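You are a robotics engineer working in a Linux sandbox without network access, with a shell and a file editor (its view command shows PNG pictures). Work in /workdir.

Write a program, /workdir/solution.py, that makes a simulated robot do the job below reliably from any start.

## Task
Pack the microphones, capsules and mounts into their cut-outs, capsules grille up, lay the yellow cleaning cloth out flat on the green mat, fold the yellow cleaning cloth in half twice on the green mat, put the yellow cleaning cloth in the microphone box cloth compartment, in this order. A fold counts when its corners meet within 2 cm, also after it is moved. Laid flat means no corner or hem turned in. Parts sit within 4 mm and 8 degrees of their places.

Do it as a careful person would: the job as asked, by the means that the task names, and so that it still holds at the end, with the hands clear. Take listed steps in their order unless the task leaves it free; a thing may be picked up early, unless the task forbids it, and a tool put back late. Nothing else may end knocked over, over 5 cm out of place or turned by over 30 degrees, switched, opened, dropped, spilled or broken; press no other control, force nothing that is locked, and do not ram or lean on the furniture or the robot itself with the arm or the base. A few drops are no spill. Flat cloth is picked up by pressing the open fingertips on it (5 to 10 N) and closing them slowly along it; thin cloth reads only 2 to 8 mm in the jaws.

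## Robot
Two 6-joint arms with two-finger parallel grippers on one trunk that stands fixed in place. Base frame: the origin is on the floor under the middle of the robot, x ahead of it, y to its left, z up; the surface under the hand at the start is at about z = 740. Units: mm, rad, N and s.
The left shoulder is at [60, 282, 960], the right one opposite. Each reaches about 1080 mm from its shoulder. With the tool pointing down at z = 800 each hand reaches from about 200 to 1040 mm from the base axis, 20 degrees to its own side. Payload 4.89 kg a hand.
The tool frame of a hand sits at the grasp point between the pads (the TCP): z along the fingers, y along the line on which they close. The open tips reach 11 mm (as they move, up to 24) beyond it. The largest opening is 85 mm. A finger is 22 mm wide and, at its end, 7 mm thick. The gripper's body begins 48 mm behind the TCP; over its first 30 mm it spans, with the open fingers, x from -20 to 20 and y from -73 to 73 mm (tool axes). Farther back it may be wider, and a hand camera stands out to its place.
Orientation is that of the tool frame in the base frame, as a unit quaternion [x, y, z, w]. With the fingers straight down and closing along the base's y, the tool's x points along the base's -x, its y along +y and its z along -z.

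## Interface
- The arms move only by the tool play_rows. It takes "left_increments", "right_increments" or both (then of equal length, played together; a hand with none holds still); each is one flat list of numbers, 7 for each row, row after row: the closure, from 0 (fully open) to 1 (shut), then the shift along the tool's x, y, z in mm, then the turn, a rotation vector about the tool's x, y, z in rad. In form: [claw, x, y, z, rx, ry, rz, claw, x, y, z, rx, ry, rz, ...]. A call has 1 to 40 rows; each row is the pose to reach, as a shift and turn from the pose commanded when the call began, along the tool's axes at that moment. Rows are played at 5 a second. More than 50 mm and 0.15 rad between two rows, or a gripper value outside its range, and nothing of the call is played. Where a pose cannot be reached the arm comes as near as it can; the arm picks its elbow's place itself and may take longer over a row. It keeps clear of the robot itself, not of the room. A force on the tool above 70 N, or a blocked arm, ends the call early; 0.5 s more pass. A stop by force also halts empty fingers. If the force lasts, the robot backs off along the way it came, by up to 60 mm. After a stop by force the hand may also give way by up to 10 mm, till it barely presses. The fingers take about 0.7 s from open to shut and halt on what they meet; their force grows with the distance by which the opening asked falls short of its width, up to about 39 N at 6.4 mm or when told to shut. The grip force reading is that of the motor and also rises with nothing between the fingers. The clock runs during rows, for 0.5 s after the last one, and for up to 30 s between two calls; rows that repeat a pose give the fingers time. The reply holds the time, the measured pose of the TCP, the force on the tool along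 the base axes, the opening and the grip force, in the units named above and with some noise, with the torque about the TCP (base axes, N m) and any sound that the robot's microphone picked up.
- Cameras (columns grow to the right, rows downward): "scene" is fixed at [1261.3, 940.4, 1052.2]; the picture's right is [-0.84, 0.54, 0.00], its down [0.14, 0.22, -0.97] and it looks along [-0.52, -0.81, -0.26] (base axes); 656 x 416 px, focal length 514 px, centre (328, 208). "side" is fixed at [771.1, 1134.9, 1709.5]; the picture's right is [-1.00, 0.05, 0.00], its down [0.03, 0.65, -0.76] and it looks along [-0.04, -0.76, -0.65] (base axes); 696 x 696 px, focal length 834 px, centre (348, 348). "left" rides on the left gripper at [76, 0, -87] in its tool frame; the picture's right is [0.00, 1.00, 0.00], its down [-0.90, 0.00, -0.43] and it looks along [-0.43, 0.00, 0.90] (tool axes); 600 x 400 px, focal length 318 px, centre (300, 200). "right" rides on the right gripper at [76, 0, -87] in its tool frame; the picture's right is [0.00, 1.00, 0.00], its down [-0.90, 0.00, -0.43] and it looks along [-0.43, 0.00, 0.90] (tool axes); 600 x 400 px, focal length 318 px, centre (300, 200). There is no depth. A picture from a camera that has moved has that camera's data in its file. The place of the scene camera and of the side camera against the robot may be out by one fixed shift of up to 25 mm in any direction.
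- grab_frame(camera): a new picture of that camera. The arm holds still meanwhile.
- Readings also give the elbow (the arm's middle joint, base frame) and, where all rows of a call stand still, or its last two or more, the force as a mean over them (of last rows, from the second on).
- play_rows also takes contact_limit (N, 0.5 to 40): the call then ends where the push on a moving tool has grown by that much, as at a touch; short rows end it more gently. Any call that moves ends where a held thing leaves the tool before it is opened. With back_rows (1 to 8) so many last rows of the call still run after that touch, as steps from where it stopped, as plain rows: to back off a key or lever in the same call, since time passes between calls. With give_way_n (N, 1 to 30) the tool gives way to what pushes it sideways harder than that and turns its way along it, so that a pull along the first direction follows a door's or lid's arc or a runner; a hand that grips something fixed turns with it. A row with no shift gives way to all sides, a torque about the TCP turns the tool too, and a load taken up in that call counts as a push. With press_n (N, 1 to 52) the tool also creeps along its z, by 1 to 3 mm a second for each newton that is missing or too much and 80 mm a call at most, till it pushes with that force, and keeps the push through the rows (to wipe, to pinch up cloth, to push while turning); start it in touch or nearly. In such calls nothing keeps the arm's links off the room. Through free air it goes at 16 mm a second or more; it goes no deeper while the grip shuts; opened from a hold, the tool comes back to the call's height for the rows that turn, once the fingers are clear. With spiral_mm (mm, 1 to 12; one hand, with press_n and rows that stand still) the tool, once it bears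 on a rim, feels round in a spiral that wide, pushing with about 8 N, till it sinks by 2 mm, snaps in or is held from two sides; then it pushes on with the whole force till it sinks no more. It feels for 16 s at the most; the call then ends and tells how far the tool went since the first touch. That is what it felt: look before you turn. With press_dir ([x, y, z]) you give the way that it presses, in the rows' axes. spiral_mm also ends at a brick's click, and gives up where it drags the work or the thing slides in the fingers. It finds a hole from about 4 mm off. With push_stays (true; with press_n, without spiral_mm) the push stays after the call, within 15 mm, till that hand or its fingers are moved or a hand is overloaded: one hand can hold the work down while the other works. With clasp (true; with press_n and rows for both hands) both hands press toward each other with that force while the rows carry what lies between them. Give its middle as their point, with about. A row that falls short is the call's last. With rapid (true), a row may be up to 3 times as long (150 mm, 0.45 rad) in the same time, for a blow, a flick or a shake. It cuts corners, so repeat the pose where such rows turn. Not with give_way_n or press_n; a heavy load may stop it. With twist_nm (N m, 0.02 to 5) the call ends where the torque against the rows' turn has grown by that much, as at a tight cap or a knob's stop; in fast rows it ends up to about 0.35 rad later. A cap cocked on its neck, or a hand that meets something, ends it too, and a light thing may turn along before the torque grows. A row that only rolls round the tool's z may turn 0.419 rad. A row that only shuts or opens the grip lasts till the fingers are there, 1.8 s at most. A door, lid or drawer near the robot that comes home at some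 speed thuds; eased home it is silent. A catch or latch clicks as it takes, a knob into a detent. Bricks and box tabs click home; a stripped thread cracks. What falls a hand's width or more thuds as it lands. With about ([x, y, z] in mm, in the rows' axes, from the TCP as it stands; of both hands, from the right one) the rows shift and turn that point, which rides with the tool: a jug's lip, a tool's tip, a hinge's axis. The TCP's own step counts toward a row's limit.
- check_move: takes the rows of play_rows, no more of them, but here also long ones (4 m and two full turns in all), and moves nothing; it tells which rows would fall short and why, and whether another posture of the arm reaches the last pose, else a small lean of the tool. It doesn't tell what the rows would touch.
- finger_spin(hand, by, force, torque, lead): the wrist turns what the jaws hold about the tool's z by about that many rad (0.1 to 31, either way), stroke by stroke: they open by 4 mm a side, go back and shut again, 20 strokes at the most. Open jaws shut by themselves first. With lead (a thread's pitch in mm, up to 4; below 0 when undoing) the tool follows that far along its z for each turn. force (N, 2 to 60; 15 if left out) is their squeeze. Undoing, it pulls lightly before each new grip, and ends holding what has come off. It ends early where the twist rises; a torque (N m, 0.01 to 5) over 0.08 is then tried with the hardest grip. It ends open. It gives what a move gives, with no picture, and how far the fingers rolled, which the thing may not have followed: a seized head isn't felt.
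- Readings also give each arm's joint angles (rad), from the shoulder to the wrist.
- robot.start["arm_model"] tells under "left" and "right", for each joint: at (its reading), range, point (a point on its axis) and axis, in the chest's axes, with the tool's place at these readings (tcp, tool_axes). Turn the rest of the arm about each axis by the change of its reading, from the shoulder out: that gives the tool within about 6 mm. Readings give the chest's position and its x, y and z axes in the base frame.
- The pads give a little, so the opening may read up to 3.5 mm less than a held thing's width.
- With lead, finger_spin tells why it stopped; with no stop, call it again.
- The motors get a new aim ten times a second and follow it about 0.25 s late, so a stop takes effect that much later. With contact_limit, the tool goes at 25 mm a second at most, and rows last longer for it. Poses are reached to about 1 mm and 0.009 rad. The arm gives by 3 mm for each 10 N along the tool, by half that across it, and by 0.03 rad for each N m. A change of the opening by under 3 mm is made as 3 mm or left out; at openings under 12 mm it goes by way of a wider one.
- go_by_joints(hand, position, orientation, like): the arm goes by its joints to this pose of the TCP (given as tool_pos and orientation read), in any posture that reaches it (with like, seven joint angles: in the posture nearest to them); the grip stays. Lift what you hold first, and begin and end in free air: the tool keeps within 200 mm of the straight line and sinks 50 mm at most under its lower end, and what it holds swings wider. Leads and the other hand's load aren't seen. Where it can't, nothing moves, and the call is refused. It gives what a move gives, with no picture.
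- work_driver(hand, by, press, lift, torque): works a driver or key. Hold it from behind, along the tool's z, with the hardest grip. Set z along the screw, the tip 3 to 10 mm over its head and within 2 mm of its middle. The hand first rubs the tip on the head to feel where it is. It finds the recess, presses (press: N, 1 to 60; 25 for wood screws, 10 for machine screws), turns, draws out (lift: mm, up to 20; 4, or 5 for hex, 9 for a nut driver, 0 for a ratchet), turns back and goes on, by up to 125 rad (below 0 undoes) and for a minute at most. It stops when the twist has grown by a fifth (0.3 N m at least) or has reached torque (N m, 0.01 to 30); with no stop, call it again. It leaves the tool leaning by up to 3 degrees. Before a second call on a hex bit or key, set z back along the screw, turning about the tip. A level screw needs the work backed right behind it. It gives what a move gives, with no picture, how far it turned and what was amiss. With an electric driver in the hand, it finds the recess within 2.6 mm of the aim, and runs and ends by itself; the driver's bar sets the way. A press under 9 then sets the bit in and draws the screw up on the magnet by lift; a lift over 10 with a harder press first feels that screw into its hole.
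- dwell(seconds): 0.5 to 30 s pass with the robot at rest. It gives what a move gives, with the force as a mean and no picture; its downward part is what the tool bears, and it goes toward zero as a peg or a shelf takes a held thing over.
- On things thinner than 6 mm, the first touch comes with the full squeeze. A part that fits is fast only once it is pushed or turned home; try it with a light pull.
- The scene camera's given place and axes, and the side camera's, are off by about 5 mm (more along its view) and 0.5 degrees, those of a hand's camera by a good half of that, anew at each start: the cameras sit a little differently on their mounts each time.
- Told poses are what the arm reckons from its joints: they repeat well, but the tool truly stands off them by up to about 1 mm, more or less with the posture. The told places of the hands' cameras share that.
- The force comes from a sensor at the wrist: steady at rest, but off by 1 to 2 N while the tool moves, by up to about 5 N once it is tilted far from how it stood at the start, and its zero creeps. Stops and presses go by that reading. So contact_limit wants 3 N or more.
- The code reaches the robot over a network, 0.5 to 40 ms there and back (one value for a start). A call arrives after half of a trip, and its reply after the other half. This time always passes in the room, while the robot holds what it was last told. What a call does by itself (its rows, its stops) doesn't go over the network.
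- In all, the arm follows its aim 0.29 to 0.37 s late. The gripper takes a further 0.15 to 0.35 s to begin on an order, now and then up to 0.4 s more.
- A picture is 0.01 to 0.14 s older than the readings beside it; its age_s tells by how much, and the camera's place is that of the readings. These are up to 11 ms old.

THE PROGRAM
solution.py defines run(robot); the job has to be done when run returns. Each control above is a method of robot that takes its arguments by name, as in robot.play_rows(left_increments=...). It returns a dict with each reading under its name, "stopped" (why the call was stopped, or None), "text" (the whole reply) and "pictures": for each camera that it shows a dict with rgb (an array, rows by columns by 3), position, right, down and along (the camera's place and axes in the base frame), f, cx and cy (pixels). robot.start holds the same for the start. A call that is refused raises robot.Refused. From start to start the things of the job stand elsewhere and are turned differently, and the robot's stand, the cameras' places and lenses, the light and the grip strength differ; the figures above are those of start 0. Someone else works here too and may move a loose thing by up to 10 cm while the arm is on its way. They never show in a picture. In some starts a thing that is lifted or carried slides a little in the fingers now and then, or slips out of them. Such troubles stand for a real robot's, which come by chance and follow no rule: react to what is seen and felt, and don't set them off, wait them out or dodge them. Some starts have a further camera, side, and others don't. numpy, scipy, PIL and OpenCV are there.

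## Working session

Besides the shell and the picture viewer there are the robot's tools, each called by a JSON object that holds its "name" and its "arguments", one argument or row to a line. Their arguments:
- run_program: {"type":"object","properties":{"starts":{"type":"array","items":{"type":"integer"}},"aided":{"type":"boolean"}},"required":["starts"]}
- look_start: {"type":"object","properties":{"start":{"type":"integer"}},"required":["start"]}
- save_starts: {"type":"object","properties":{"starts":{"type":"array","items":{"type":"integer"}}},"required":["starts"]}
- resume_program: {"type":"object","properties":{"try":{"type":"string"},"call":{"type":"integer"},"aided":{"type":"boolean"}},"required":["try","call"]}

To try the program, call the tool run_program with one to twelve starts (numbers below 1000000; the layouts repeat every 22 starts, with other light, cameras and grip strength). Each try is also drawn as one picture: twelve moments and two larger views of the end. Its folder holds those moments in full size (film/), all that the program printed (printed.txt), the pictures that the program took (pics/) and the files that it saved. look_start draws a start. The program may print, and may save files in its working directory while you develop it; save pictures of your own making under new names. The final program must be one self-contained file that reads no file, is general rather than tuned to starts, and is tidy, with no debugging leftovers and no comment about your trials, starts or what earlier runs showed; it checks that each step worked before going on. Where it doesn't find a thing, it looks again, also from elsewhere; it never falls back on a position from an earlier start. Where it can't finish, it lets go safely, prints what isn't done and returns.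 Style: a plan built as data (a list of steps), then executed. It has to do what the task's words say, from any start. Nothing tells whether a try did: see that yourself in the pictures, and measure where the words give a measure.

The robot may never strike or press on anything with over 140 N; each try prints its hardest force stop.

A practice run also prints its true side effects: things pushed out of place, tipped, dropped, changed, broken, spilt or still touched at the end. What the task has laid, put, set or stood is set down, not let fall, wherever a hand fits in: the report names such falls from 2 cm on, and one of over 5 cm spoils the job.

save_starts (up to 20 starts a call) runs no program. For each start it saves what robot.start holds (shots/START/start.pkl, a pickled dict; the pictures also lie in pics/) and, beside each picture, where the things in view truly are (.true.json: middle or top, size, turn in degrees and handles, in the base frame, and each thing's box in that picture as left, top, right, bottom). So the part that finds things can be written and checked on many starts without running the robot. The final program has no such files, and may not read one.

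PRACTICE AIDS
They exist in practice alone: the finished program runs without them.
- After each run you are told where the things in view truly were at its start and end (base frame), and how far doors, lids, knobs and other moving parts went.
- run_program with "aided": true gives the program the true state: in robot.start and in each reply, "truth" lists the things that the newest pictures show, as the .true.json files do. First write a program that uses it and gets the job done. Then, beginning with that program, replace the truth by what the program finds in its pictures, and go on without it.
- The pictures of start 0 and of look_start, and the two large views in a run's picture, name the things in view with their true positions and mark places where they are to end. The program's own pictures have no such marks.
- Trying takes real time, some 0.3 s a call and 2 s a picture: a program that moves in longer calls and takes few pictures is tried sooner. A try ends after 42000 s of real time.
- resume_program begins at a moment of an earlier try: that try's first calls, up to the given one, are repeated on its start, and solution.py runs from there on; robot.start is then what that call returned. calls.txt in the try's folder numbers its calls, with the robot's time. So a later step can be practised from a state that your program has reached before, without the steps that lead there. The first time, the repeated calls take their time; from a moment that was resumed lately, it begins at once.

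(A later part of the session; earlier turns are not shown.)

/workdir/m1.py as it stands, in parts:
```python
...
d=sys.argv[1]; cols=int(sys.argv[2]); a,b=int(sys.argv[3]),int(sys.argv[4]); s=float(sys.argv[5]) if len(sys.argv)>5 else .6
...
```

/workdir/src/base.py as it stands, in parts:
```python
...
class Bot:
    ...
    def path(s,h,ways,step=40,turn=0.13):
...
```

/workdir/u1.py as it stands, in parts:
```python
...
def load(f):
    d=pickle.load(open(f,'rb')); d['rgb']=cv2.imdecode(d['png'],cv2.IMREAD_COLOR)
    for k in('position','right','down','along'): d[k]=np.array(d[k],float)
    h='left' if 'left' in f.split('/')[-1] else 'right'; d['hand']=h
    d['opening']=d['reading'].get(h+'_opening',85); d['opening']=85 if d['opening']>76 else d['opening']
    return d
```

{"name": "run_program", "arguments": {
  "starts": [5500,5501,5504,5506,5507,5508,5510,5512,5514,5516,5517,5519]
}}

```text
start 5500: the program ran to its end; ended at 1051 s after 415 calls; force stops 0; side effects: none; picture: runs/051_start5500/film.png
truly, at the start (base frame, mm): microphone box middle [550.0, 82.0, 754.0], turned -49.0 degrees; pencil microphone middle [579.0, 140.0, 758.0], turned 45.0 degrees; microphone capsule middle [644.0, 61.0, 762.0], turned 131.0 degrees; swivel mount middle [520.0, 129.0, 764.0], turned 37.0 degrees; pencil microphone middle [625.0, 171.0, 758.0], turned 37.0 degrees; microphone capsule middle [689.0, 99.0, 762.0], turned 131.0 degrees; swivel mount middle [575.0, 65.0, 764.0], turned 44.0 degrees; yellow cleaning cloth middle [1033.0, 566.0, 756.0], its own corners [[1016.0, 436.0, 741.0], [1052.0, 540.0, 742.0], [1080.0, 675.0, 742.0], [948.0, 553.0, 742.0]], 31% lying open; green mat top [845.0, 279.0, 740.0], turned -135.0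 degrees; microphone box cloth compartment top [598.0, 123.0, 748.0], turned -49.0 degrees; red jack plug middle [661.0, -305.0, 747.0], turned -135.0 degrees; red jack plug middle [687.0, -279.0, 747.0], turned -135.0 degrees; blue jack plug middle [637.0, -329.0, 747.0], turned -135.0 degrees; red jack lead middle [592.0, -211.0, 743.0]; blue jack plug middle [612.0, -354.0, 747.0], turned -135.0 degrees; blue jack lead middle [543.0, -260.0, 743.0]
truly, at the end (base frame, mm): microphone box middle [549.0, 80.0, 754.0], turned -50.0 degrees; pencil microphone middle [422.0, 31.0, 759.0], turned -140.0 degrees; microphone capsule middle [479.0, -37.0, 762.0], turned 99.0 degrees; swivel mount middle [551.0, -36.0, 764.0], turned -50.0 degrees; pencil microphone middle [460.0, 63.0, 759.0], turned -140.0 degrees; microphone capsule middle [518.0, -6.0, 762.0], turned 130.0 degrees; swivel mount middle [505.0, -74.0, 764.0], turned -50.0 degrees; yellow cleaning cloth middle [602.0, 127.0, 751.0], its own corners [[610.0, 225.0, 749.0], [610.0, 225.0, 751.0], [611.0, 229.0, 754.0], [606.0, 221.0, 754.0]], 26% lying open; green mat top [845.0, 279.0, 740.0], turned -135.0 degrees; microphone box cloth compartment top [597.0, 120.0, 748.0], turned -50.0 degrees; blue jack lead middle [543.0, -260.0, 743.0]; blue jack plug middle [612.0, -354.0, 747.0], turned -135.0 degrees; blue jack plug middle [637.0, -329.0, 747.0], turned -135.0 degrees; red jack lead middle [592.0, -211.0, 743.0]; red jack plug middle [661.0, -305.0, 747.0], turned -135.0 degrees; red jack plug middle [687.0, -279.0, 747.0], turned -135.0 degrees
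All steps are done.

start 5501: the program ran to its end; ended at 903 s after 367 calls; force stops 0; side effects: none; picture: runs/051_start5501/film.png
truly, at the start (base frame, mm): microphone box middle [725.0, 58.0, 754.0], turned -124.0 degrees; pencil microphone middle [788.0, 46.0, 758.0], turned -30.0 degrees; microphone capsule middle [730.0, -39.0, 762.0], turned 56.0 degrees; swivel mount middle [762.0, 100.0, 764.0], turned -38.0 degrees; pencil microphone middle [830.0, 9.0, 758.0], turned -37.0 degrees; microphone capsule middle [778.0, -71.0, 762.0], turned 56.0 degrees; swivel mount middle [715.0, 29.0, 764.0], turned -31.0 degrees; yellow cleaning cloth middle [1033.0, 603.0, 757.0], its own corners [[1017.0, 489.0, 741.0], [1040.0, 585.0, 740.0], [1072.0, 719.0, 743.0], [953.0, 560.0, 742.0]], 29% lying open; green mat top [845.0, 350.0, 740.0], turned -135.0 degrees; microphone box cloth compartment top [777.0, 23.0, 748.0], turned -124.0 degrees; blue jack plug middle [612.0, -284.0, 747.0], turned -135.0 degrees; blue jack plug middle [637.0, -258.0, 747.0], turned -135.0 degrees; red jack plug middle [661.0, -234.0, 747.0], turned -135.0 degrees; red jack plug middle [687.0, -209.0, 747.0], turned -135.0 degrees; blue jack lead middle [543.0, -189.0, 743.0]; red jack lead middle [592.0, -140.0, 743.0]
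truly, at the end (base frame, mm): microphone box middle [722.0, 59.0, 754.0], turned -125.0 degrees; pencil microphone middle [642.0, 170.0, 759.0], turned -35.0 degrees; microphone capsule middle [590.0, 95.0, 762.0], turned 54.0 degrees; swivel mount middle [610.0, 25.0, 764.0], turned -125.0 degrees; pencil microphone middle [685.0, 141.0, 759.0], turned 145.0 degrees; microphone capsule middle [631.0, 66.0, 762.0], turned 52.0 degrees; swivel mount middle [561.0, 60.0, 764.0], turned -124.0 degrees; yellow cleaning cloth middle [771.0, 27.0, 751.0], its own corners [[674.0, 4.0, 752.0], [685.0, -1.0, 763.0], [680.0, 5.0, 749.0], [676.0, 0.0, 750.0]], 26% lying open; green mat top [845.0, 350.0, 740.0], turned -135.0 degrees; microphone box cloth compartment top [774.0, 23.0, 748.0], turned -125.0 degrees; blue jack plug middle [612.0, -284.0, 747.0], turned -135.0 degrees; blue jack lead middle [543.0, -189.0, 743.0]; blue jack plug middle [637.0, -258.0, 747.0], turned -135.0 degrees; red jack plug middle [661.0, -234.0, 747.0], turned -135.0 degrees; red jack lead middle [592.0, -140.0, 743.0]
All steps are done.

start 5504: the program ran to its end; ended at 1037 s after 397 calls; force stops 0; side effects: none; picture: runs/051_start5504/film.png
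truly, at the start (base frame, mm): microphone box middle [677.0, 77.0, 754.0], turned -143.0 degrees; pencil microphone middle [733.0, 44.0, 758.0], turned -49.0 degrees; microphone capsule middle [649.0, -16.0, 762.0], turned 37.0 degrees; swivel mount middle [725.0, 104.0, 764.0], turned -57.0 degrees; pencil microphone middle [760.0, -4.0, 758.0], turned -56.0 degrees; microphone capsule middle [684.0, -62.0, 762.0], turned 37.0 degrees; swivel mount middle [657.0, 53.0, 764.0], turned -50.0 degrees; yellow cleaning cloth middle [1053.0, 503.0, 759.0], its own corners [[1036.0, 389.0, 741.0], [1058.0, 484.0, 741.0], [1103.0, 602.0, 743.0], [964.0, 476.0, 742.0]], 29% lying open; green mat top [845.0, 279.0, 740.0], turned -135.0 degrees; microphone box cloth compartment top [714.0, 27.0, 748.0], turned -143.0 degrees; blue jack plug middle [612.0, -354.0, 747.0], turned -135.0 degrees; blue jack plug middle [637.0, -329.0, 747.0], turned -135.0 degrees; blue jack lead middle [543.0, -260.0, 743.0]; red jack plug middle [661.0, -305.0, 747.0], turned -135.0 degrees; red jack lead middle [592.0, -211.0, 743.0]; red jack plug middle [687.0, -279.0, 747.0], turned -135.0 degrees
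truly, at the end (base frame, mm): microphone box middle [675.0, 77.0, 754.0], turned -143.0 degrees; pencil microphone middle [633.0, 206.0, 759.0], turned 127.0 degrees; microphone capsule middle [560.0, 151.0, 762.0], turned 37.0 degrees; swivel mount middle [559.0, 81.0, 764.0], turned -143.0 degrees; pencil microphone middle [663.0, 166.0, 759.0], turned 127.0 degrees; microphone capsule middle [590.0, 111.0, 762.0], turned 37.0 degrees; swivel mount middle [523.0, 128.0, 764.0], turned -143.0 degrees; yellow cleaning cloth middle [718.0, 25.0, 751.0], its own corners [[621.0, 37.0, 754.0], [619.0, 36.0, 755.0], [622.0, 35.0, 756.0], [621.0, 39.0, 753.0]], 26% lying open; green mat top [845.0, 279.0, 740.0], turned -135.0 degrees; microphone box cloth compartment top [713.0, 26.0, 748.0], turned -143.0 degrees; blue jack lead middle [543.0, -260.0, 743.0]; blue jack plug middle [612.0, -354.0, 747.0], turned -135.0 degrees; blue jack plug middle [637.0, -329.0, 747.0], turned -135.0 degrees; red jack lead middle [592.0, -211.0, 743.0]; red jack plug middle [661.0, -305.0, 747.0], turned -135.0 degrees; red jack plug middle [687.0, -279.0, 747.0], turned -135.0 degrees
fold the cloth in half: the cloth's sides and corners do not meet as they should
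All steps are done.

start 5506: the program ran to its end; ended at 693 s after 314 calls; force stops 0; side effects: none; picture: runs/051_start5506/film.png
truly, at the start (base frame, mm): microphone box middle [678.0, 146.0, 754.0], turned 35.0 degrees; pencil microphone middle [623.0, 181.0, 758.0], turned 129.0 degrees; microphone capsule middle [708.0, 239.0, 762.0], turned -145.0 degrees; swivel mount middle [629.0, 121.0, 764.0], turned 121.0 degrees; pencil microphone middle [597.0, 230.0, 758.0], turned 122.0 degrees; microphone capsule middle [675.0, 286.0, 762.0], turned -145.0 degrees; swivel mount middle [698.0, 170.0, 764.0], turned 128.0 degrees; yellow cleaning cloth middle [1039.0, 563.0, 760.0], its own corners [[1040.0, 452.0, 741.0], [1042.0, 546.0, 740.0], [1043.0, 694.0, 743.0], [998.0, 482.0, 766.0]], 27% lying open; green mat top [845.0, 279.0, 740.0], turned -135.0 degrees; microphone box cloth compartment top [642.0, 198.0, 748.0], turned 35.0 degrees; red jack lead middle [592.0, -211.0, 743.0]; red jack plug middle [687.0, -279.0, 747.0], turned -135.0 degrees; red jack plug middle [661.0, -305.0, 747.0], turned -135.0 degrees; blue jack plug middle [637.0, -329.0, 747.0], turned -135.0 degrees; blue jack lead middle [543.0, -260.0, 743.0]; blue jack plug middle [612.0, -354.0, 747.0], turned -135.0 degrees
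truly, at the end (base frame, mm): microphone box middle [676.0, 144.0, 754.0], turned 36.0 degrees; pencil microphone middle [713.0, 14.0, 758.0], turned 125.0 degrees; microphone capsule middle [788.0, 66.0, 762.0], turned -141.0 degrees; swivel mount middle [792.0, 139.0, 764.0], turned 35.0 degrees; pencil microphone middle [685.0, 54.0, 758.0], turned 125.0 degrees; microphone capsule middle [760.0, 107.0, 762.0], turned -143.0 degrees; swivel mount middle [827.0, 89.0, 764.0], turned 36.0 degrees; yellow cleaning cloth middle [634.0, 203.0, 751.0], its own corners [[536.0, 221.0, 757.0], [539.0, 213.0, 749.0], [533.0, 222.0, 752.0], [536.0, 217.0, 752.0]], 26% lying open; green mat top [845.0, 279.0, 740.0], turned -135.0 degrees; microphone box cloth compartment top [639.0, 195.0, 748.0], turned 36.0 degrees; blue jack lead middle [543.0, -260.0, 743.0]; blue jack plug middle [612.0, -354.0, 747.0], turned -135.0 degrees; blue jack plug middle [637.0, -329.0, 747.0], turned -135.0 degrees; red jack lead middle [592.0, -211.0, 743.0]; red jack plug middle [661.0, -305.0, 747.0], turned -135.0 degrees; red jack plug middle [687.0, -279.0, 747.0], turned -135.0 degrees
All steps are done.

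start 5507: the program ran to its end; ended at 1142 s after 462 calls; force stops 0; side effects: none; picture: runs/051_start5507/film.png
truly, at the start (base frame, mm): microphone box middle [682.0, 124.0, 754.0], turned 166.0 degrees; pencil microphone middle [692.0, 59.0, 758.0], turned -100.0 degrees; microphone capsule middle [593.0, 86.0, 762.0], turned -14.0 degrees; swivel mount middle [734.0, 103.0, 764.0], turned -108.0 degrees; pencil microphone middle [672.0, 8.0, 758.0], turned -107.0 degrees; microphone capsule middle [579.0, 30.0, 762.0], turned -14.0 degrees; swivel mount middle [651.0, 123.0, 764.0], turned -101.0 degrees; yellow cleaning cloth middle [990.0, 506.0, 758.0], its own corners [[968.0, 396.0, 741.0], [997.0, 490.0, 741.0], [990.0, 632.0, 741.0], [924.0, 453.0, 743.0]], 28% lying open; green mat top [845.0, 279.0, 740.0], turned -135.0 degrees; microphone box cloth compartment top [667.0, 62.0, 748.0], turned 166.0 degrees; red jack plug middle [661.0, -305.0, 747.0], turned -135.0 degrees; red jack lead middle [592.0, -211.0, 743.0]; blue jack plug middle [637.0, -329.0, 747.0], turned -135.0 degrees; red jack plug middle [687.0, -279.0, 747.0], turned -135.0 degrees; blue jack lead middle [543.0, -260.0, 743.0]; blue jack plug middle [612.0, -354.0, 747.0], turned -135.0 degrees
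truly, at the end (base frame, mm): microphone box middle [681.0, 124.0, 754.0], turned 166.0 degrees; pencil microphone middle [756.0, 236.0, 759.0], turned 76.0 degrees; microphone capsule middle [668.0, 260.0, 762.0], turned 8.0 degrees; swivel mount middle [610.0, 218.0, 764.0], turned -15.0 degrees; pencil microphone middle [743.0, 189.0, 758.0], turned -105.0 degrees; microphone capsule middle [655.0, 212.0, 762.0], turned 12.0 degrees; swivel mount middle [626.0, 276.0, 764.0], turned -14.0 degrees; yellow cleaning cloth middle [661.0, 59.0, 751.0], its own corners [[609.0, 146.0, 750.0], [616.0, 110.0, 763.0], [611.0, 139.0, 751.0], [609.0, 141.0, 752.0]], 27% lying open; green mat top [845.0, 279.0, 740.0], turned -135.0 degrees; microphone box cloth compartment top [665.0, 63.0, 748.0], turned 166.0 degrees; blue jack lead middle [543.0, -260.0, 743.0]; blue jack plug middle [612.0, -354.0, 747.0], turned -135.0 degrees; blue jack plug middle [637.0, -329.0, 747.0], turned -135.0 degrees; red jack lead middle [592.0, -211.0, 743.0]; red jack plug middle [661.0, -305.0, 747.0], turned -135.0 degrees; red jack plug middle [687.0, -279.0, 747.0], turned -135.0 degrees
fold it in half again: the cloth's sides and corners do not meet as they should
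All steps are done.

start 5508: the program ran to its end; ended at 1652 s after 580 calls; force stops 0; side effects: none; picture: runs/051_start5508/film.png
truly, at the start (base frame, mm): microphone box middle [722.0, -9.0, 754.0], turned -123.0 degrees; pencil microphone middle [786.0, -21.0, 758.0], turned -30.0 degrees; microphone capsule middle [727.0, -106.0, 762.0], turned 57.0 degrees; swivel mount middle [759.0, 32.0, 764.0], turned -37.0 degrees; pencil microphone middle [828.0, -57.0, 758.0], turned -37.0 degrees; microphone capsule middle [776.0, -138.0, 762.0], turned 57.0 degrees; swivel mount middle [712.0, -38.0, 764.0], turned -30.0 degrees; yellow cleaning cloth middle [1037.0, 539.0, 757.0], its own corners [[1006.0, 424.0, 741.0], [1044.0, 520.0, 740.0], [1068.0, 660.0, 746.0], [960.0, 510.0, 741.0]], 29% lying open; green mat top [845.0, 279.0, 740.0], turned -135.0 degrees; microphone box cloth compartment top [774.0, -44.0, 748.0], turned -123.0 degrees; blue jack plug middle [612.0, -354.0, 747.0], turned -135.0 degrees; blue jack plug middle [637.0, -329.0, 747.0], turned -135.0 degrees; red jack plug middle [661.0, -305.0, 747.0], turned -135.0 degrees; red jack plug middle [687.0, -279.0, 747.0], turned -135.0 degrees; blue jack lead middle [543.0, -260.0, 743.0]; red jack lead middle [592.0, -211.0, 743.0]
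truly, at the end (base frame, mm): microphone box middle [720.0, -10.0, 754.0], turned -124.0 degrees; pencil microphone middle [638.0, 97.0, 759.0], turned 146.0 degrees; microphone capsule middle [588.0, 21.0, 762.0], turned 58.0 degrees; swivel mount middle [610.0, -45.0, 764.0], turned -124.0 degrees; pencil microphone middle [679.0, 70.0, 759.0], turned 146.0 degrees; microphone capsule middle [630.0, -6.0, 762.0], turned 56.0 degrees; swivel mount middle [560.0, -12.0, 764.0], turned -124.0 degrees; yellow cleaning cloth middle [778.0, -48.0, 751.0], its own corners [[681.0, -64.0, 750.0], [683.0, -67.0, 750.0], [681.0, -70.0, 757.0], [685.0, -71.0, 749.0]], 27% lying open; green mat top [845.0, 279.0, 740.0], turned -135.0 degrees; microphone box cloth compartment top [773.0, -45.0, 748.0], turned -124.0 degrees; blue jack lead middle [543.0, -260.0, 743.0]; blue jack plug middle [612.0, -354.0, 747.0], turned -135.0 degrees; blue jack plug middle [637.0, -329.0, 747.0], turned -135.0 degrees; red jack lead middle [592.0, -211.0, 743.0]; red jack plug middle [661.0, -305.0, 747.0], turned -135.0 degrees; red jack plug middle [687.0, -279.0, 747.0], turned -135.0 degrees
All steps are done.

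start 5510: the program ran to its end; ended at 1672 s after 618 calls; force stops 0; side effects: none; picture: runs/051_start5510/film.png
truly, at the start (base frame, mm): microphone box middle [796.0, 66.0, 754.0], turned 7.0 degrees; pencil microphone middle [763.0, 122.0, 758.0], turned 101.0 degrees; microphone capsule middle [866.0, 133.0, 762.0], turned -173.0 degrees; swivel mount middle [740.0, 67.0, 764.0], turned 93.0 degrees; pencil microphone middle [763.0, 177.0, 758.0], turned 94.0 degrees; microphone capsule middle [858.0, 190.0, 762.0], turned -173.0 degrees; swivel mount middle [824.0, 77.0, 764.0], turned 100.0 degrees; yellow cleaning cloth middle [1066.0, 599.0, 758.0], its own corners [[1055.0, 483.0, 741.0], [1073.0, 584.0, 741.0], [1068.0, 744.0, 741.0], [998.0, 539.0, 741.0]], 28% lying open; green mat top [880.0, 314.0, 740.0], turned -135.0 degrees; microphone box cloth compartment top [788.0, 128.0, 748.0], turned 7.0 degrees; blue jack plug middle [672.0, -294.0, 747.0], turned -135.0 degrees; blue jack plug middle [647.0, -319.0, 747.0], turned -135.0 degrees; red jack plug middle [696.0, -270.0, 747.0], turned -135.0 degrees; red jack plug middle [722.0, -244.0, 747.0], turned -135.0 degrees; blue jack lead middle [578.0, -225.0, 743.0]; red jack lead middle [628.0, -175.0, 743.0]
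truly, at the end (base frame, mm): microphone box middle [793.0, 66.0, 754.0], turned 7.0 degrees; pencil microphone middle [765.0, -68.0, 758.0], turned 97.0 degrees; microphone capsule middle [856.0, -56.0, 762.0], turned -171.0 degrees; swivel mount middle [894.0, 5.0, 764.0], turned 7.0 degrees; pencil microphone middle [758.0, -18.0, 758.0], turned 96.0 degrees; microphone capsule middle [850.0, -6.0, 762.0], turned -178.0 degrees; swivel mount middle [900.0, -55.0, 764.0], turned -173.0 degrees; yellow cleaning cloth middle [785.0, 140.0, 751.0], its own corners [[705.0, 184.0, 763.0], [708.0, 196.0, 751.0], [701.0, 193.0, 749.0], [700.0, 191.0, 749.0]], 27% lying open; green mat top [880.0, 314.0, 740.0], turned -135.0 degrees; microphone box cloth compartment top [785.0, 128.0, 748.0], turned 7.0 degrees; blue jack lead middle [578.0, -225.0, 743.0]; blue jack plug middle [647.0, -319.0, 747.0], turned -135.0 degrees; blue jack plug middle [672.0, -294.0, 747.0], turned -135.0 degrees; red jack lead middle [628.0, -175.0, 743.0]; red jack plug middle [696.0, -270.0, 747.0], turned -135.0 degrees
fold the cloth in half: the cloth's sides and corners do not meet as they should
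All steps are done.

start 5512: the program ran to its end; ended at 1979 s after 727 calls; force stops 0; side effects: none; picture: runs/051_start5512/film.png
truly, at the start (base frame, mm): microphone box middle [675.0, 139.0, 754.0], turned -80.0 degrees; pencil microphone middle [730.0, 174.0, 758.0], turned 14.0 degrees; microphone capsule middle [746.0, 72.0, 762.0], turned 100.0 degrees; swivel mount middle [674.0, 195.0, 764.0], turned 6.0 degrees; pencil microphone middle [786.0, 177.0, 758.0], turned 7.0 degrees; microphone capsule middle [803.0, 82.0, 762.0], turned 100.0 degrees; swivel mount middle [688.0, 111.0, 764.0], turned 13.0 degrees; yellow cleaning cloth middle [999.0, 614.0, 759.0], its own corners [[982.0, 501.0, 741.0], [989.0, 597.0, 741.0], [1018.0, 730.0, 741.0], [958.0, 565.0, 755.0]], 23% lying open; green mat top [845.0, 350.0, 740.0], turned -135.0 degrees; microphone box cloth compartment top [737.0, 150.0, 748.0], turned -80.0 degrees; blue jack plug middle [612.0, -284.0, 747.0], turned -135.0 degrees; blue jack plug middle [637.0, -258.0, 747.0], turned -135.0 degrees; red jack plug middle [661.0, -234.0, 747.0], turned -135.0 degrees; blue jack lead middle [543.0, -189.0, 743.0]; red jack plug middle [687.0, -209.0, 747.0], turned -135.0 degrees; red jack lead middle [592.0, -140.0, 743.0]
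truly, at the end (base frame, mm): microphone box middle [677.0, 135.0, 754.0], turned -81.0 degrees; pencil microphone middle [542.0, 159.0, 758.0], turned 9.0 degrees; microphone capsule middle [558.0, 68.0, 762.0], turned 94.0 degrees; swivel mount middle [620.0, 34.0, 764.0], turned -81.0 degrees; pencil microphone middle [592.0, 165.0, 758.0], turned 9.0 degrees; microphone capsule middle [607.0, 76.0, 762.0], turned 107.0 degrees; swivel mount middle [561.0, 24.0, 764.0], turned -80.0 degrees; yellow cleaning cloth middle [743.0, 150.0, 751.0], its own corners [[683.0, 68.0, 756.0], [692.0, 67.0, 753.0], [690.0, 70.0, 752.0], [691.0, 69.0, 755.0]], 27% lying open; green mat top [845.0, 350.0, 740.0], turned -135.0 degrees; microphone box cloth compartment top [739.0, 145.0, 748.0], turned -81.0 degrees; blue jack plug middle [612.0, -284.0, 747.0], turned -135.0 degrees; blue jack lead middle [543.0, -189.0, 743.0]; blue jack plug middle [637.0, -258.0, 747.0], turned -135.0 degrees; red jack plug middle [661.0, -234.0, 747.0], turned -135.0 degrees; red jack lead middle [592.0, -140.0, 743.0]
fold it in half again: the cloth's sides and corners do not meet as they should
All steps are done.

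start 5514: the program ran to its end; ended at 2036 s after 716 calls; force stops 0; side effects: none; picture: runs/051_start5514/film.png
truly, at the start (base frame, mm): microphone box middle [689.0, 93.0, 754.0], turned 164.0 degrees; pencil microphone middle [697.0, 29.0, 758.0], turned -102.0 degrees; microphone capsule middle [599.0, 58.0, 762.0], turned -16.0 degrees; swivel mount middle [740.0, 71.0, 764.0], turned -110.0 degrees; pencil microphone middle [676.0, -22.0, 758.0], turned -109.0 degrees; microphone capsule middle [583.0, 2.0, 762.0], turned -16.0 degrees; swivel mount middle [658.0, 94.0, 764.0], turned -103.0 degrees; yellow cleaning cloth middle [1041.0, 549.0, 761.0], its own corners [[1015.0, 438.0, 741.0], [1036.0, 535.0, 741.0], [1056.0, 679.0, 742.0], [1008.0, 466.0, 779.0]], 20% lying open; green mat top [845.0, 279.0, 740.0], turned -135.0 degrees; microphone box cloth compartment top [672.0, 33.0, 748.0], turned 164.0 degrees; red jack plug middle [661.0, -305.0, 747.0], turned -135.0 degrees; blue jack plug middle [637.0, -329.0, 747.0], turned -135.0 degrees; red jack plug middle [687.0, -279.0, 747.0], turned -135.0 degrees; blue jack plug middle [612.0, -354.0, 747.0], turned -135.0 degrees; red jack lead middle [592.0, -211.0, 743.0]; blue jack lead middle [543.0, -260.0, 743.0]
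truly, at the end (base frame, mm): microphone box middle [688.0, 94.0, 754.0], turned 164.0 degrees; pencil microphone middle [767.0, 204.0, 759.0], turned 74.0 degrees; microphone capsule middle [679.0, 230.0, 762.0], turned 13.0 degrees; swivel mount middle [620.0, 189.0, 764.0], turned -16.0 degrees; pencil microphone middle [752.0, 157.0, 758.0], turned -106.0 degrees; microphone capsule middle [665.0, 182.0, 762.0], turned 14.0 degrees; swivel mount middle [636.0, 247.0, 764.0], turned -17.0 degrees; yellow cleaning cloth middle [667.0, 29.0, 751.0], its own corners [[623.0, 121.0, 754.0], [622.0, 118.0, 749.0], [621.0, 112.0, 759.0], [622.0, 115.0, 754.0]], 26% lying open; green mat top [845.0, 279.0, 740.0], turned -135.0 degrees; microphone box cloth compartment top [671.0, 33.0, 748.0], turned 164.0 degrees; blue jack lead middle [543.0, -260.0, 743.0]; blue jack plug middle [612.0, -354.0, 747.0], turned -135.0 degrees; blue jack plug middle [637.0, -329.0, 747.0], turned -135.0 degrees; red jack lead middle [592.0, -211.0, 743.0]; red jack plug middle [661.0, -305.0, 747.0], turned -135.0 degrees; red jack plug middle [687.0, -279.0, 747.0], turned -135.0 degrees
All steps are done.

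start 5516: the program ran to its end; ended at 1164 s after 454 calls; force stops 0; side effects: none; picture: runs/051_start5516/film.png
truly, at the start (base frame, mm): microphone box middle [693.0, 41.0, 754.0], turned 42.0 degrees; pencil microphone middle [634.0, 68.0, 758.0], turned 136.0 degrees; microphone capsule middle [711.0, 136.0, 762.0], turned -138.0 degrees; swivel mount middle [647.0, 10.0, 764.0], turned 128.0 degrees; pencil microphone middle [602.0, 114.0, 758.0], turned 129.0 degrees; microphone capsule middle [672.0, 179.0, 762.0], turned -138.0 degrees; swivel mount middle [709.0, 67.0, 764.0], turned 135.0 degrees; yellow cleaning cloth middle [1038.0, 514.0, 758.0], its own corners [[1013.0, 402.0, 741.0], [1032.0, 494.0, 741.0], [1055.0, 653.0, 741.0], [993.0, 442.0, 759.0]], 26% lying open; green mat top [845.0, 279.0, 740.0], turned -135.0 degrees; microphone box cloth compartment top [650.0, 87.0, 748.0], turned 42.0 degrees; red jack plug middle [687.0, -279.0, 747.0], turned -135.0 degrees; red jack lead middle [592.0, -210.0, 743.0]; red jack plug middle [661.0, -305.0, 747.0], turned -135.0 degrees; blue jack plug middle [637.0, -329.0, 747.0], turned -135.0 degrees; blue jack lead middle [543.0, -260.0, 743.0]; blue jack plug middle [612.0, -354.0, 747.0], turned -135.0 degrees
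truly, at the end (base frame, mm): microphone box middle [692.0, 38.0, 754.0], turned 42.0 degrees; pencil microphone middle [745.0, -88.0, 759.0], turned 132.0 degrees; microphone capsule middle [812.0, -27.0, 762.0], turned -138.0 degrees; swivel mount middle [808.0, 46.0, 764.0], turned 42.0 degrees; pencil microphone middle [711.0, -50.0, 758.0], turned 131.0 degrees; microphone capsule middle [779.0, 11.0, 762.0], turned -139.0 degrees; swivel mount middle [848.0, 0.0, 764.0], turned 42.0 degrees; yellow cleaning cloth middle [645.0, 90.0, 752.0], its own corners [[550.0, 96.0, 761.0], [547.0, 99.0, 762.0], [551.0, 103.0, 769.0], [562.0, 89.0, 748.0]], 25% lying open; green mat top [845.0, 279.0, 740.0], turned -135.0 degrees; microphone box cloth compartment top [649.0, 85.0, 748.0], turned 42.0 degrees; blue jack lead middle [543.0, -260.0, 743.0]; blue jack plug middle [612.0, -354.0, 747.0], turned -135.0 degrees; blue jack plug middle [637.0, -329.0, 747.0], turned -135.0 degrees; red jack lead middle [592.0, -210.0, 743.0]; red jack plug middle [661.0, -305.0, 747.0], turned -135.0 degrees; red jack plug middle [687.0, -279.0, 747.0], turned -135.0 degrees
fold the cloth in half: the cloth's sides and corners do not meet as they should
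fold the cloth in half: the cloth's sides and corners do not meet as they should
All steps are done.

start 5517: the program ran to its end; ended at 1416 s after 532 calls; force stops 0; side effects: none; picture: runs/051_start5517/film.png
truly, at the start (base frame, mm): microphone box middle [646.0, 187.0, 754.0], turned -50.0 degrees; pencil microphone middle [675.0, 245.0, 758.0], turned 44.0 degrees; microphone capsule middle [740.0, 165.0, 762.0], turned 130.0 degrees; swivel mount middle [616.0, 234.0, 764.0], turned 36.0 degrees; pencil microphone middle [722.0, 275.0, 758.0], turned 37.0 degrees; microphone capsule middle [785.0, 203.0, 762.0], turned 130.0 degrees; swivel mount middle [671.0, 169.0, 764.0], turned 43.0 degrees; yellow cleaning cloth middle [1027.0, 601.0, 758.0], its own corners [[1016.0, 486.0, 741.0], [1027.0, 575.0, 741.0], [1042.0, 712.0, 745.0], [973.0, 564.0, 741.0]], 27% lying open; green mat top [845.0, 279.0, 740.0], turned -135.0 degrees; microphone box cloth compartment top [694.0, 228.0, 748.0], turned -50.0 degrees; red jack lead middle [592.0, -211.0, 743.0]; blue jack lead middle [543.0, -260.0, 743.0]; red jack plug middle [661.0, -305.0, 747.0], turned -135.0 degrees; blue jack plug middle [637.0, -329.0, 747.0], turned -135.0 degrees; red jack plug middle [687.0, -279.0, 747.0], turned -135.0 degrees; blue jack plug middle [612.0, -354.0, 747.0], turned -135.0 degrees
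truly, at the end (base frame, mm): microphone box middle [646.0, 186.0, 754.0], turned -50.0 degrees; pencil microphone middle [520.0, 140.0, 758.0], turned -140.0 degrees; microphone capsule middle [578.0, 70.0, 762.0], turned 129.0 degrees; swivel mount middle [648.0, 70.0, 764.0], turned -50.0 degrees; pencil microphone middle [558.0, 170.0, 758.0], turned -139.0 degrees; microphone capsule middle [615.0, 101.0, 762.0], turned 127.0 degrees; swivel mount middle [603.0, 32.0, 764.0], turned -50.0 degrees; yellow cleaning cloth middle [698.0, 233.0, 751.0], its own corners [[700.0, 332.0, 749.0], [706.0, 327.0, 755.0], [713.0, 330.0, 758.0], [692.0, 327.0, 751.0]], 27% lying open; green mat top [845.0, 279.0, 740.0], turned -135.0 degrees; microphone box cloth compartment top [695.0, 227.0, 748.0], turned -50.0 degrees; blue jack lead middle [543.0, -260.0, 743.0]; blue jack plug middle [612.0, -354.0, 747.0], turned -135.0 degrees; blue jack plug middle [637.0, -329.0, 747.0], turned -135.0 degrees; red jack lead middle [592.0, -211.0, 743.0]; red jack plug middle [661.0, -305.0, 747.0], turned -135.0 degrees; red jack plug middle [687.0, -279.0, 747.0], turned -135.0 degrees
fold the cloth in half: the cloth's sides and corners do not meet as they should
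All steps are done.

start 5519: the program ran to its end; ended at 1176 s after 491 calls; force stops 0; side effects: none; picture: runs/051_start5519/film.png
truly, at the start (base frame, mm): microphone box middle [715.0, 102.0, 754.0], turned 112.0 degrees; pencil microphone middle [669.0, 57.0, 758.0], turned -154.0 degrees; microphone capsule middle [633.0, 153.0, 762.0], turned -68.0 degrees; swivel mount middle [728.0, 48.0, 764.0], turned -162.0 degrees; pencil microphone middle [615.0, 43.0, 758.0], turned -161.0 degrees; microphone capsule middle [579.0, 132.0, 762.0], turned -68.0 degrees; swivel mount middle [697.0, 127.0, 764.0], turned -155.0 degrees; yellow cleaning cloth middle [1006.0, 617.0, 759.0], its own corners [[992.0, 506.0, 741.0], [1009.0, 606.0, 740.0], [1013.0, 722.0, 742.0], [986.0, 538.0, 763.0]], 25% lying open; green mat top [845.0, 350.0, 740.0], turned -135.0 degrees; microphone box cloth compartment top [657.0, 79.0, 748.0], turned 112.0 degrees; blue jack plug middle [637.0, -258.0, 747.0], turned -135.0 degrees; red jack plug middle [661.0, -234.0, 747.0], turned -135.0 degrees; blue jack plug middle [612.0, -284.0, 747.0], turned -135.0 degrees; red jack plug middle [687.0, -209.0, 747.0], turned -135.0 degrees; blue jack lead middle [543.0, -189.0, 743.0]; red jack lead middle [592.0, -140.0, 743.0]
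truly, at the end (base frame, mm): microphone box middle [716.0, 100.0, 754.0], turned 112.0 degrees; pencil microphone middle [853.0, 105.0, 759.0], turned 22.0 degrees; microphone capsule middle [819.0, 190.0, 762.0], turned -75.0 degrees; swivel mount middle [751.0, 212.0, 764.0], turned -69.0 degrees; pencil microphone middle [805.0, 87.0, 758.0], turned -159.0 degrees; microphone capsule middle [772.0, 172.0, 762.0], turned -71.0 degrees; swivel mount middle [807.0, 233.0, 764.0], turned -68.0 degrees; yellow cleaning cloth middle [645.0, 74.0, 751.0], its own corners [[612.0, -18.0, 755.0], [615.0, -16.0, 749.0], [610.0, -20.0, 752.0], [613.0, -22.0, 755.0]], 27% lying open; green mat top [845.0, 350.0, 740.0], turned -135.0 degrees; microphone box cloth compartment top [658.0, 77.0, 748.0], turned 112.0 degrees; blue jack plug middle [612.0, -284.0, 747.0], turned -135.0 degrees; blue jack lead middle [543.0, -189.0, 743.0]; blue jack plug middle [637.0, -258.0, 747.0], turned -135.0 degrees; red jack plug middle [661.0, -234.0, 747.0], turned -135.0 degrees; red jack lead middle [592.0, -140.0, 743.0]
pack microphone 1: no microphone goes into this cut-out
All steps are done.
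```

```bash
cd /workdir; cmp solution.py old/final_C.py && echo same; python3 - <<'E'
import numpy as np
C={5500:[[610,225,749],[610,225,751],[611,229,754],[606,221,754]],
5501:[[674,4,752],[685,-1,763],[680,5,749],[676,0,750]],
5504:[[621,37,754],[619,36,755],[622,35,756],[621,39,753]],
5506:[[536,221,757],[539,213,749],[533,222,752],[536,217,752]],
5507:[[609,146,750],[616,110,763],[611,139,751],[609,141,752]],
5508:[[681,-64,750],[683,-67,750],[681,-70,757],[685,-71,749]],
5510:[[705,184,763],[708,196,751],[701,193,749],[700,191,749]],
5512:[[683,68,756],[692,67,753],[690,70,752],[691,69,755]],
5514:[[623,121,754],[622,118,749],[621,112,759],[622,115,754]],
5516:[[550,96,761],[547,99,762],[551,103,769],[562,89,748]],
5517:[[700,332,749],[706,327,755],[713,330,758],[692,327,751]],
5519:[[612,-18,755],[615,-16,749],[610,-20,752],[613,-22,755]]}
for s,c in C.items():
    c=np.array(c,float); d=c[:,None]-c
    print(s,'xy %.1f  3d %.1f'%(np.linalg.norm(d[...,:2],axis=2).max(),np.linalg.norm(d,axis=2).max()))
E
ls runs/051_start5507; ls runs/051_start5507/film; cat m1.py
```

```text
same
5500 xy 9.4  3d 9.4
5501 xy 12.1  3d 16.3
5504 xy 4.1  3d 5.1
5506 xy 10.8  3d 11.7
5507 xy 36.7  3d 38.9
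5508 xy 8.1  3d 9.2
5510 xy 12.4  3d 17.2
5512 xy 9.1  3d 9.5
5514 xy 9.2  3d 11.7
5516 xy 18.0  3d 27.5
5517 xy 21.2  3d 22.3
5519 xy 6.4  3d 8.7
calls.txt
film
film.png
pics
printed.txt
solution.py
00_0s.png
01_42s.png
02_84s.png
03_125s.png
04_180s.png
05_250s.png
06_377s.png
07_524s.png
08_729s.png
09_857s.png
10_1004s.png
11_1142s.png
"""montage of a final run's pictures: m1.py RUNDIR cols first last [scale]"""
import sys,glob,cv2,numpy as np,os
d=sys.argv[1]; cols=int(sys.argv[2]); a,b=int(sys.argv[3]),int(sys.argv[4]); s=float(sys.argv[5]) if len(sys.argv)>5 else .6
ims=[]
for f in sorted(glob.glob(f'runs/{d}/pics/*.png')):
    k=int(os.path.basename(f).split('_')[0])
    if a<=k<=b:
        im=cv2.resize(cv2.imread(f),(int(600*s),int(400*s)),interpolation=cv2.INTER_AREA); cv2.putText(im,os.path.basename(f)[:-4],(5,16),0,.5,(255,255,255),2); ims.append(im)
while len(ims)%cols: ims.append(0*ims[0])
cv2.imwrite('v/a.jpg',np.vstack([np.hstack(ims[i:i+cols]) for i in range(0,len(ims),cols)]),[1,88])
```

```bash
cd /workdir
cat > r1.py <<'E'
"""last n left-camera pictures round the stow of a final run"""
import sys,glob,cv2,json,numpy as np,os
for s in sys.argv[1:]:
    fs=sorted(glob.glob(f'runs/051_start{s}/pics/*.png'),key=lambda f:int(os.path.basename(f).split('_')[0]))
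    print(s,[(os.path.basename(f)[:-4],round(json.load(open(f[:-4]+'.json'))['position'][2]-740)) for f in fs[-22:]])
E
python3 r1.py 5507 5516 5517; tail -75 runs/051_start5507/calls.txt | awk '{printf "%s %s %s | ",$1,$2,$4}'
```

```text
5507 [('325_left', 540), ('354_left', 537), ('370_left', 538), ('384_left', 537), ('398_left', 537), ('414_left', 539), ('428_left', 538), ('442_left', 539), ('451_left', 360), ('458_left', 357), ('465_left', 101), ('467_left', 244), ('472_left', 299), ('477_left', 297), ('484_left', 297), ('486_left', 374), ('496_left', 102), ('502_left', 375), ('504_left', 375), ('506_left', 375), ('509_left', 189), ('517_left', 414)]
5516 [('352_left', 536), ('366_left', 537), ('376_left', 360), ('380_left', 539), ('394_left', 539), ('408_left', 538), ('421_left', 538), ('435_left', 538), ('445_left', 359), ('451_left', 356), ('458_left', 104), ('460_left', 242), ('466_left', 300), ('471_left', 297), ('477_left', 297), ('479_left', 374), ('490_left', 88), ('495_left', 375), ('497_left', 375), ('499_left', 375), ('501_left', 189), ('509_left', 415)]
5517 [('405_left', 536), ('428_left', 539), ('442_left', 539), ('460_left', 538), ('474_left', 538), ('488_left', 539), ('502_left', 536), ('516_left', 537), ('525_left', 360), ('531_left', 357), ('539_left', 101), ('541_left', 246), ('546_left', 300), ('551_left', 298), ('557_left', 297), ('559_left', 374), ('570_left', 101), ('575_left', 375), ('577_left', 374), ('579_left', 375), ('581_left', 188), ('589_left', 414)]
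388 957.7 play_rows | 389 957.8 grab_frame | 390 963.2 play_rows | 391 973.0 play_rows | 392 974.3 play_rows | 393 975.5 play_rows | 394 980.6 play_rows | 395 983.9 play_rows | 396 987.4 play_rows | 397 992.1 play_rows | 398 992.1 grab_frame | 399 1000.1 play_rows | 400 1004.1 play_rows | 401 1005.8 play_rows | 402 1006.9 play_rows | 403 1012.8 play_rows | 404 1012.8 grab_frame | 405 1015.0 play_rows | 406 1020.9 play_rows | 407 1022.5 play_rows | 408 1025.6 play_rows | 409 1026.8 play_rows | 410 1027.9 play_rows | 411 1027.9 grab_frame | 412 1030.6 play_rows | 413 1030.6 grab_frame | 414 1033.3 play_rows | 415 1036.2 play_rows | 416 1037.2 play_rows | 417 1041.1 play_rows | 418 1041.1 grab_frame | 419 1045.3 play_rows | 420 1052.5 play_rows | 421 1054.2 play_rows | 422 1056.9 play_rows | 423 1056.9 grab_frame | 424 1063.4 play_rows | 425 1067.4 play_rows | 426 1069.1 play_rows | 427 1070.2 play_rows | 428 1074.4 play_rows | 429 1074.5 grab_frame | 430 1077.8 play_rows | 431 1077.8 grab_frame | 432 1079.5 play_rows | 433 1084.2 play_rows | 434 1085.8 play_rows | 435 1088.9 play_rows | 436 1090.3 play_rows | 437 1092.0 play_rows | 438 1095.1 play_rows | 439 1096.3 play_rows | 440 1097.4 play_rows | 441 1097.4 grab_frame | 442 1106.1 play_rows | 443 1107.2 play_rows | 444 1110.2 play_rows | 445 1111.3 play_rows | 446 1115.0 play_rows | 447 1115.0 grab_frame | 448 1117.0 play_rows | 449 1117.0 grab_frame | 450 1118.7 play_rows | 451 1118.7 grab_frame | 452 1121.2 play_rows | 453 1121.2 grab_frame | 454 1122.9 play_rows | 455 1125.0 play_rows | 456 1126.4 play_rows | 457 1133.0 play_rows | 458 1135.1 play_rows | 459 1136.3 play_rows | 460 1138.8 play_rows | 461 1138.8 grab_frame | 462 1141.9 play_rows | 
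```

```bash
cd /workdir; cat > r2.py <<'E'
"""zoomed crops round the yellow cloth: r2.py cols start:k ..."""
import sys,glob,cv2,numpy as np
cols=int(sys.argv[1]); ims=[]
for a in sys.argv[2:]:
    s,k=a.split(':'); im=cv2.imread(glob.glob(f'runs/051_start{s}/pics/{int(k):03d}_*.png')[0])
    f=im.astype(float); t=f.sum(2)+10; m=np.uint8(((f[...,1]-f[...,0])/t>.2)&((f[...,2]-f[...,1])/t<.14))
    n,l,st,_=cv2.connectedComponentsWithStats(cv2.morphologyEx(m,cv2.MORPH_OPEN,np.ones((3,3))))
    x,y,w,h,_=st[1+st[1:,4].argmax()] if n>1 else (0,0,600,400,0)
    r=min(max(w,h)/2+18,300); c=(x+w/2,y+h/2); z=200/r
    o=cv2.warpAffine(im,np.array([[z,0,200-z*c[0]],[0,z,200-z*c[1]]]),(400,400),flags=cv2.INTER_CUBIC)
    cv2.putText(o,a,(5,18),0,.6,(255,255,255),2); ims.append(o)
while len(ims)%cols: ims.append(0*ims[0])
cv2.imwrite('v/a.jpg',np.vstack([np.hstack(ims[i:i+cols]) for i in range(0,len(ims),cols)]),[1,90])
E
python3 r2.py 5 5507:472 5507:477 5507:484 5507:496 5507:502 5516:466 5516:471 5516:477 5516:490 5516:495 5517:546 5517:551 5517:557 5517:570 5517:575
```

```text
(no output)
```

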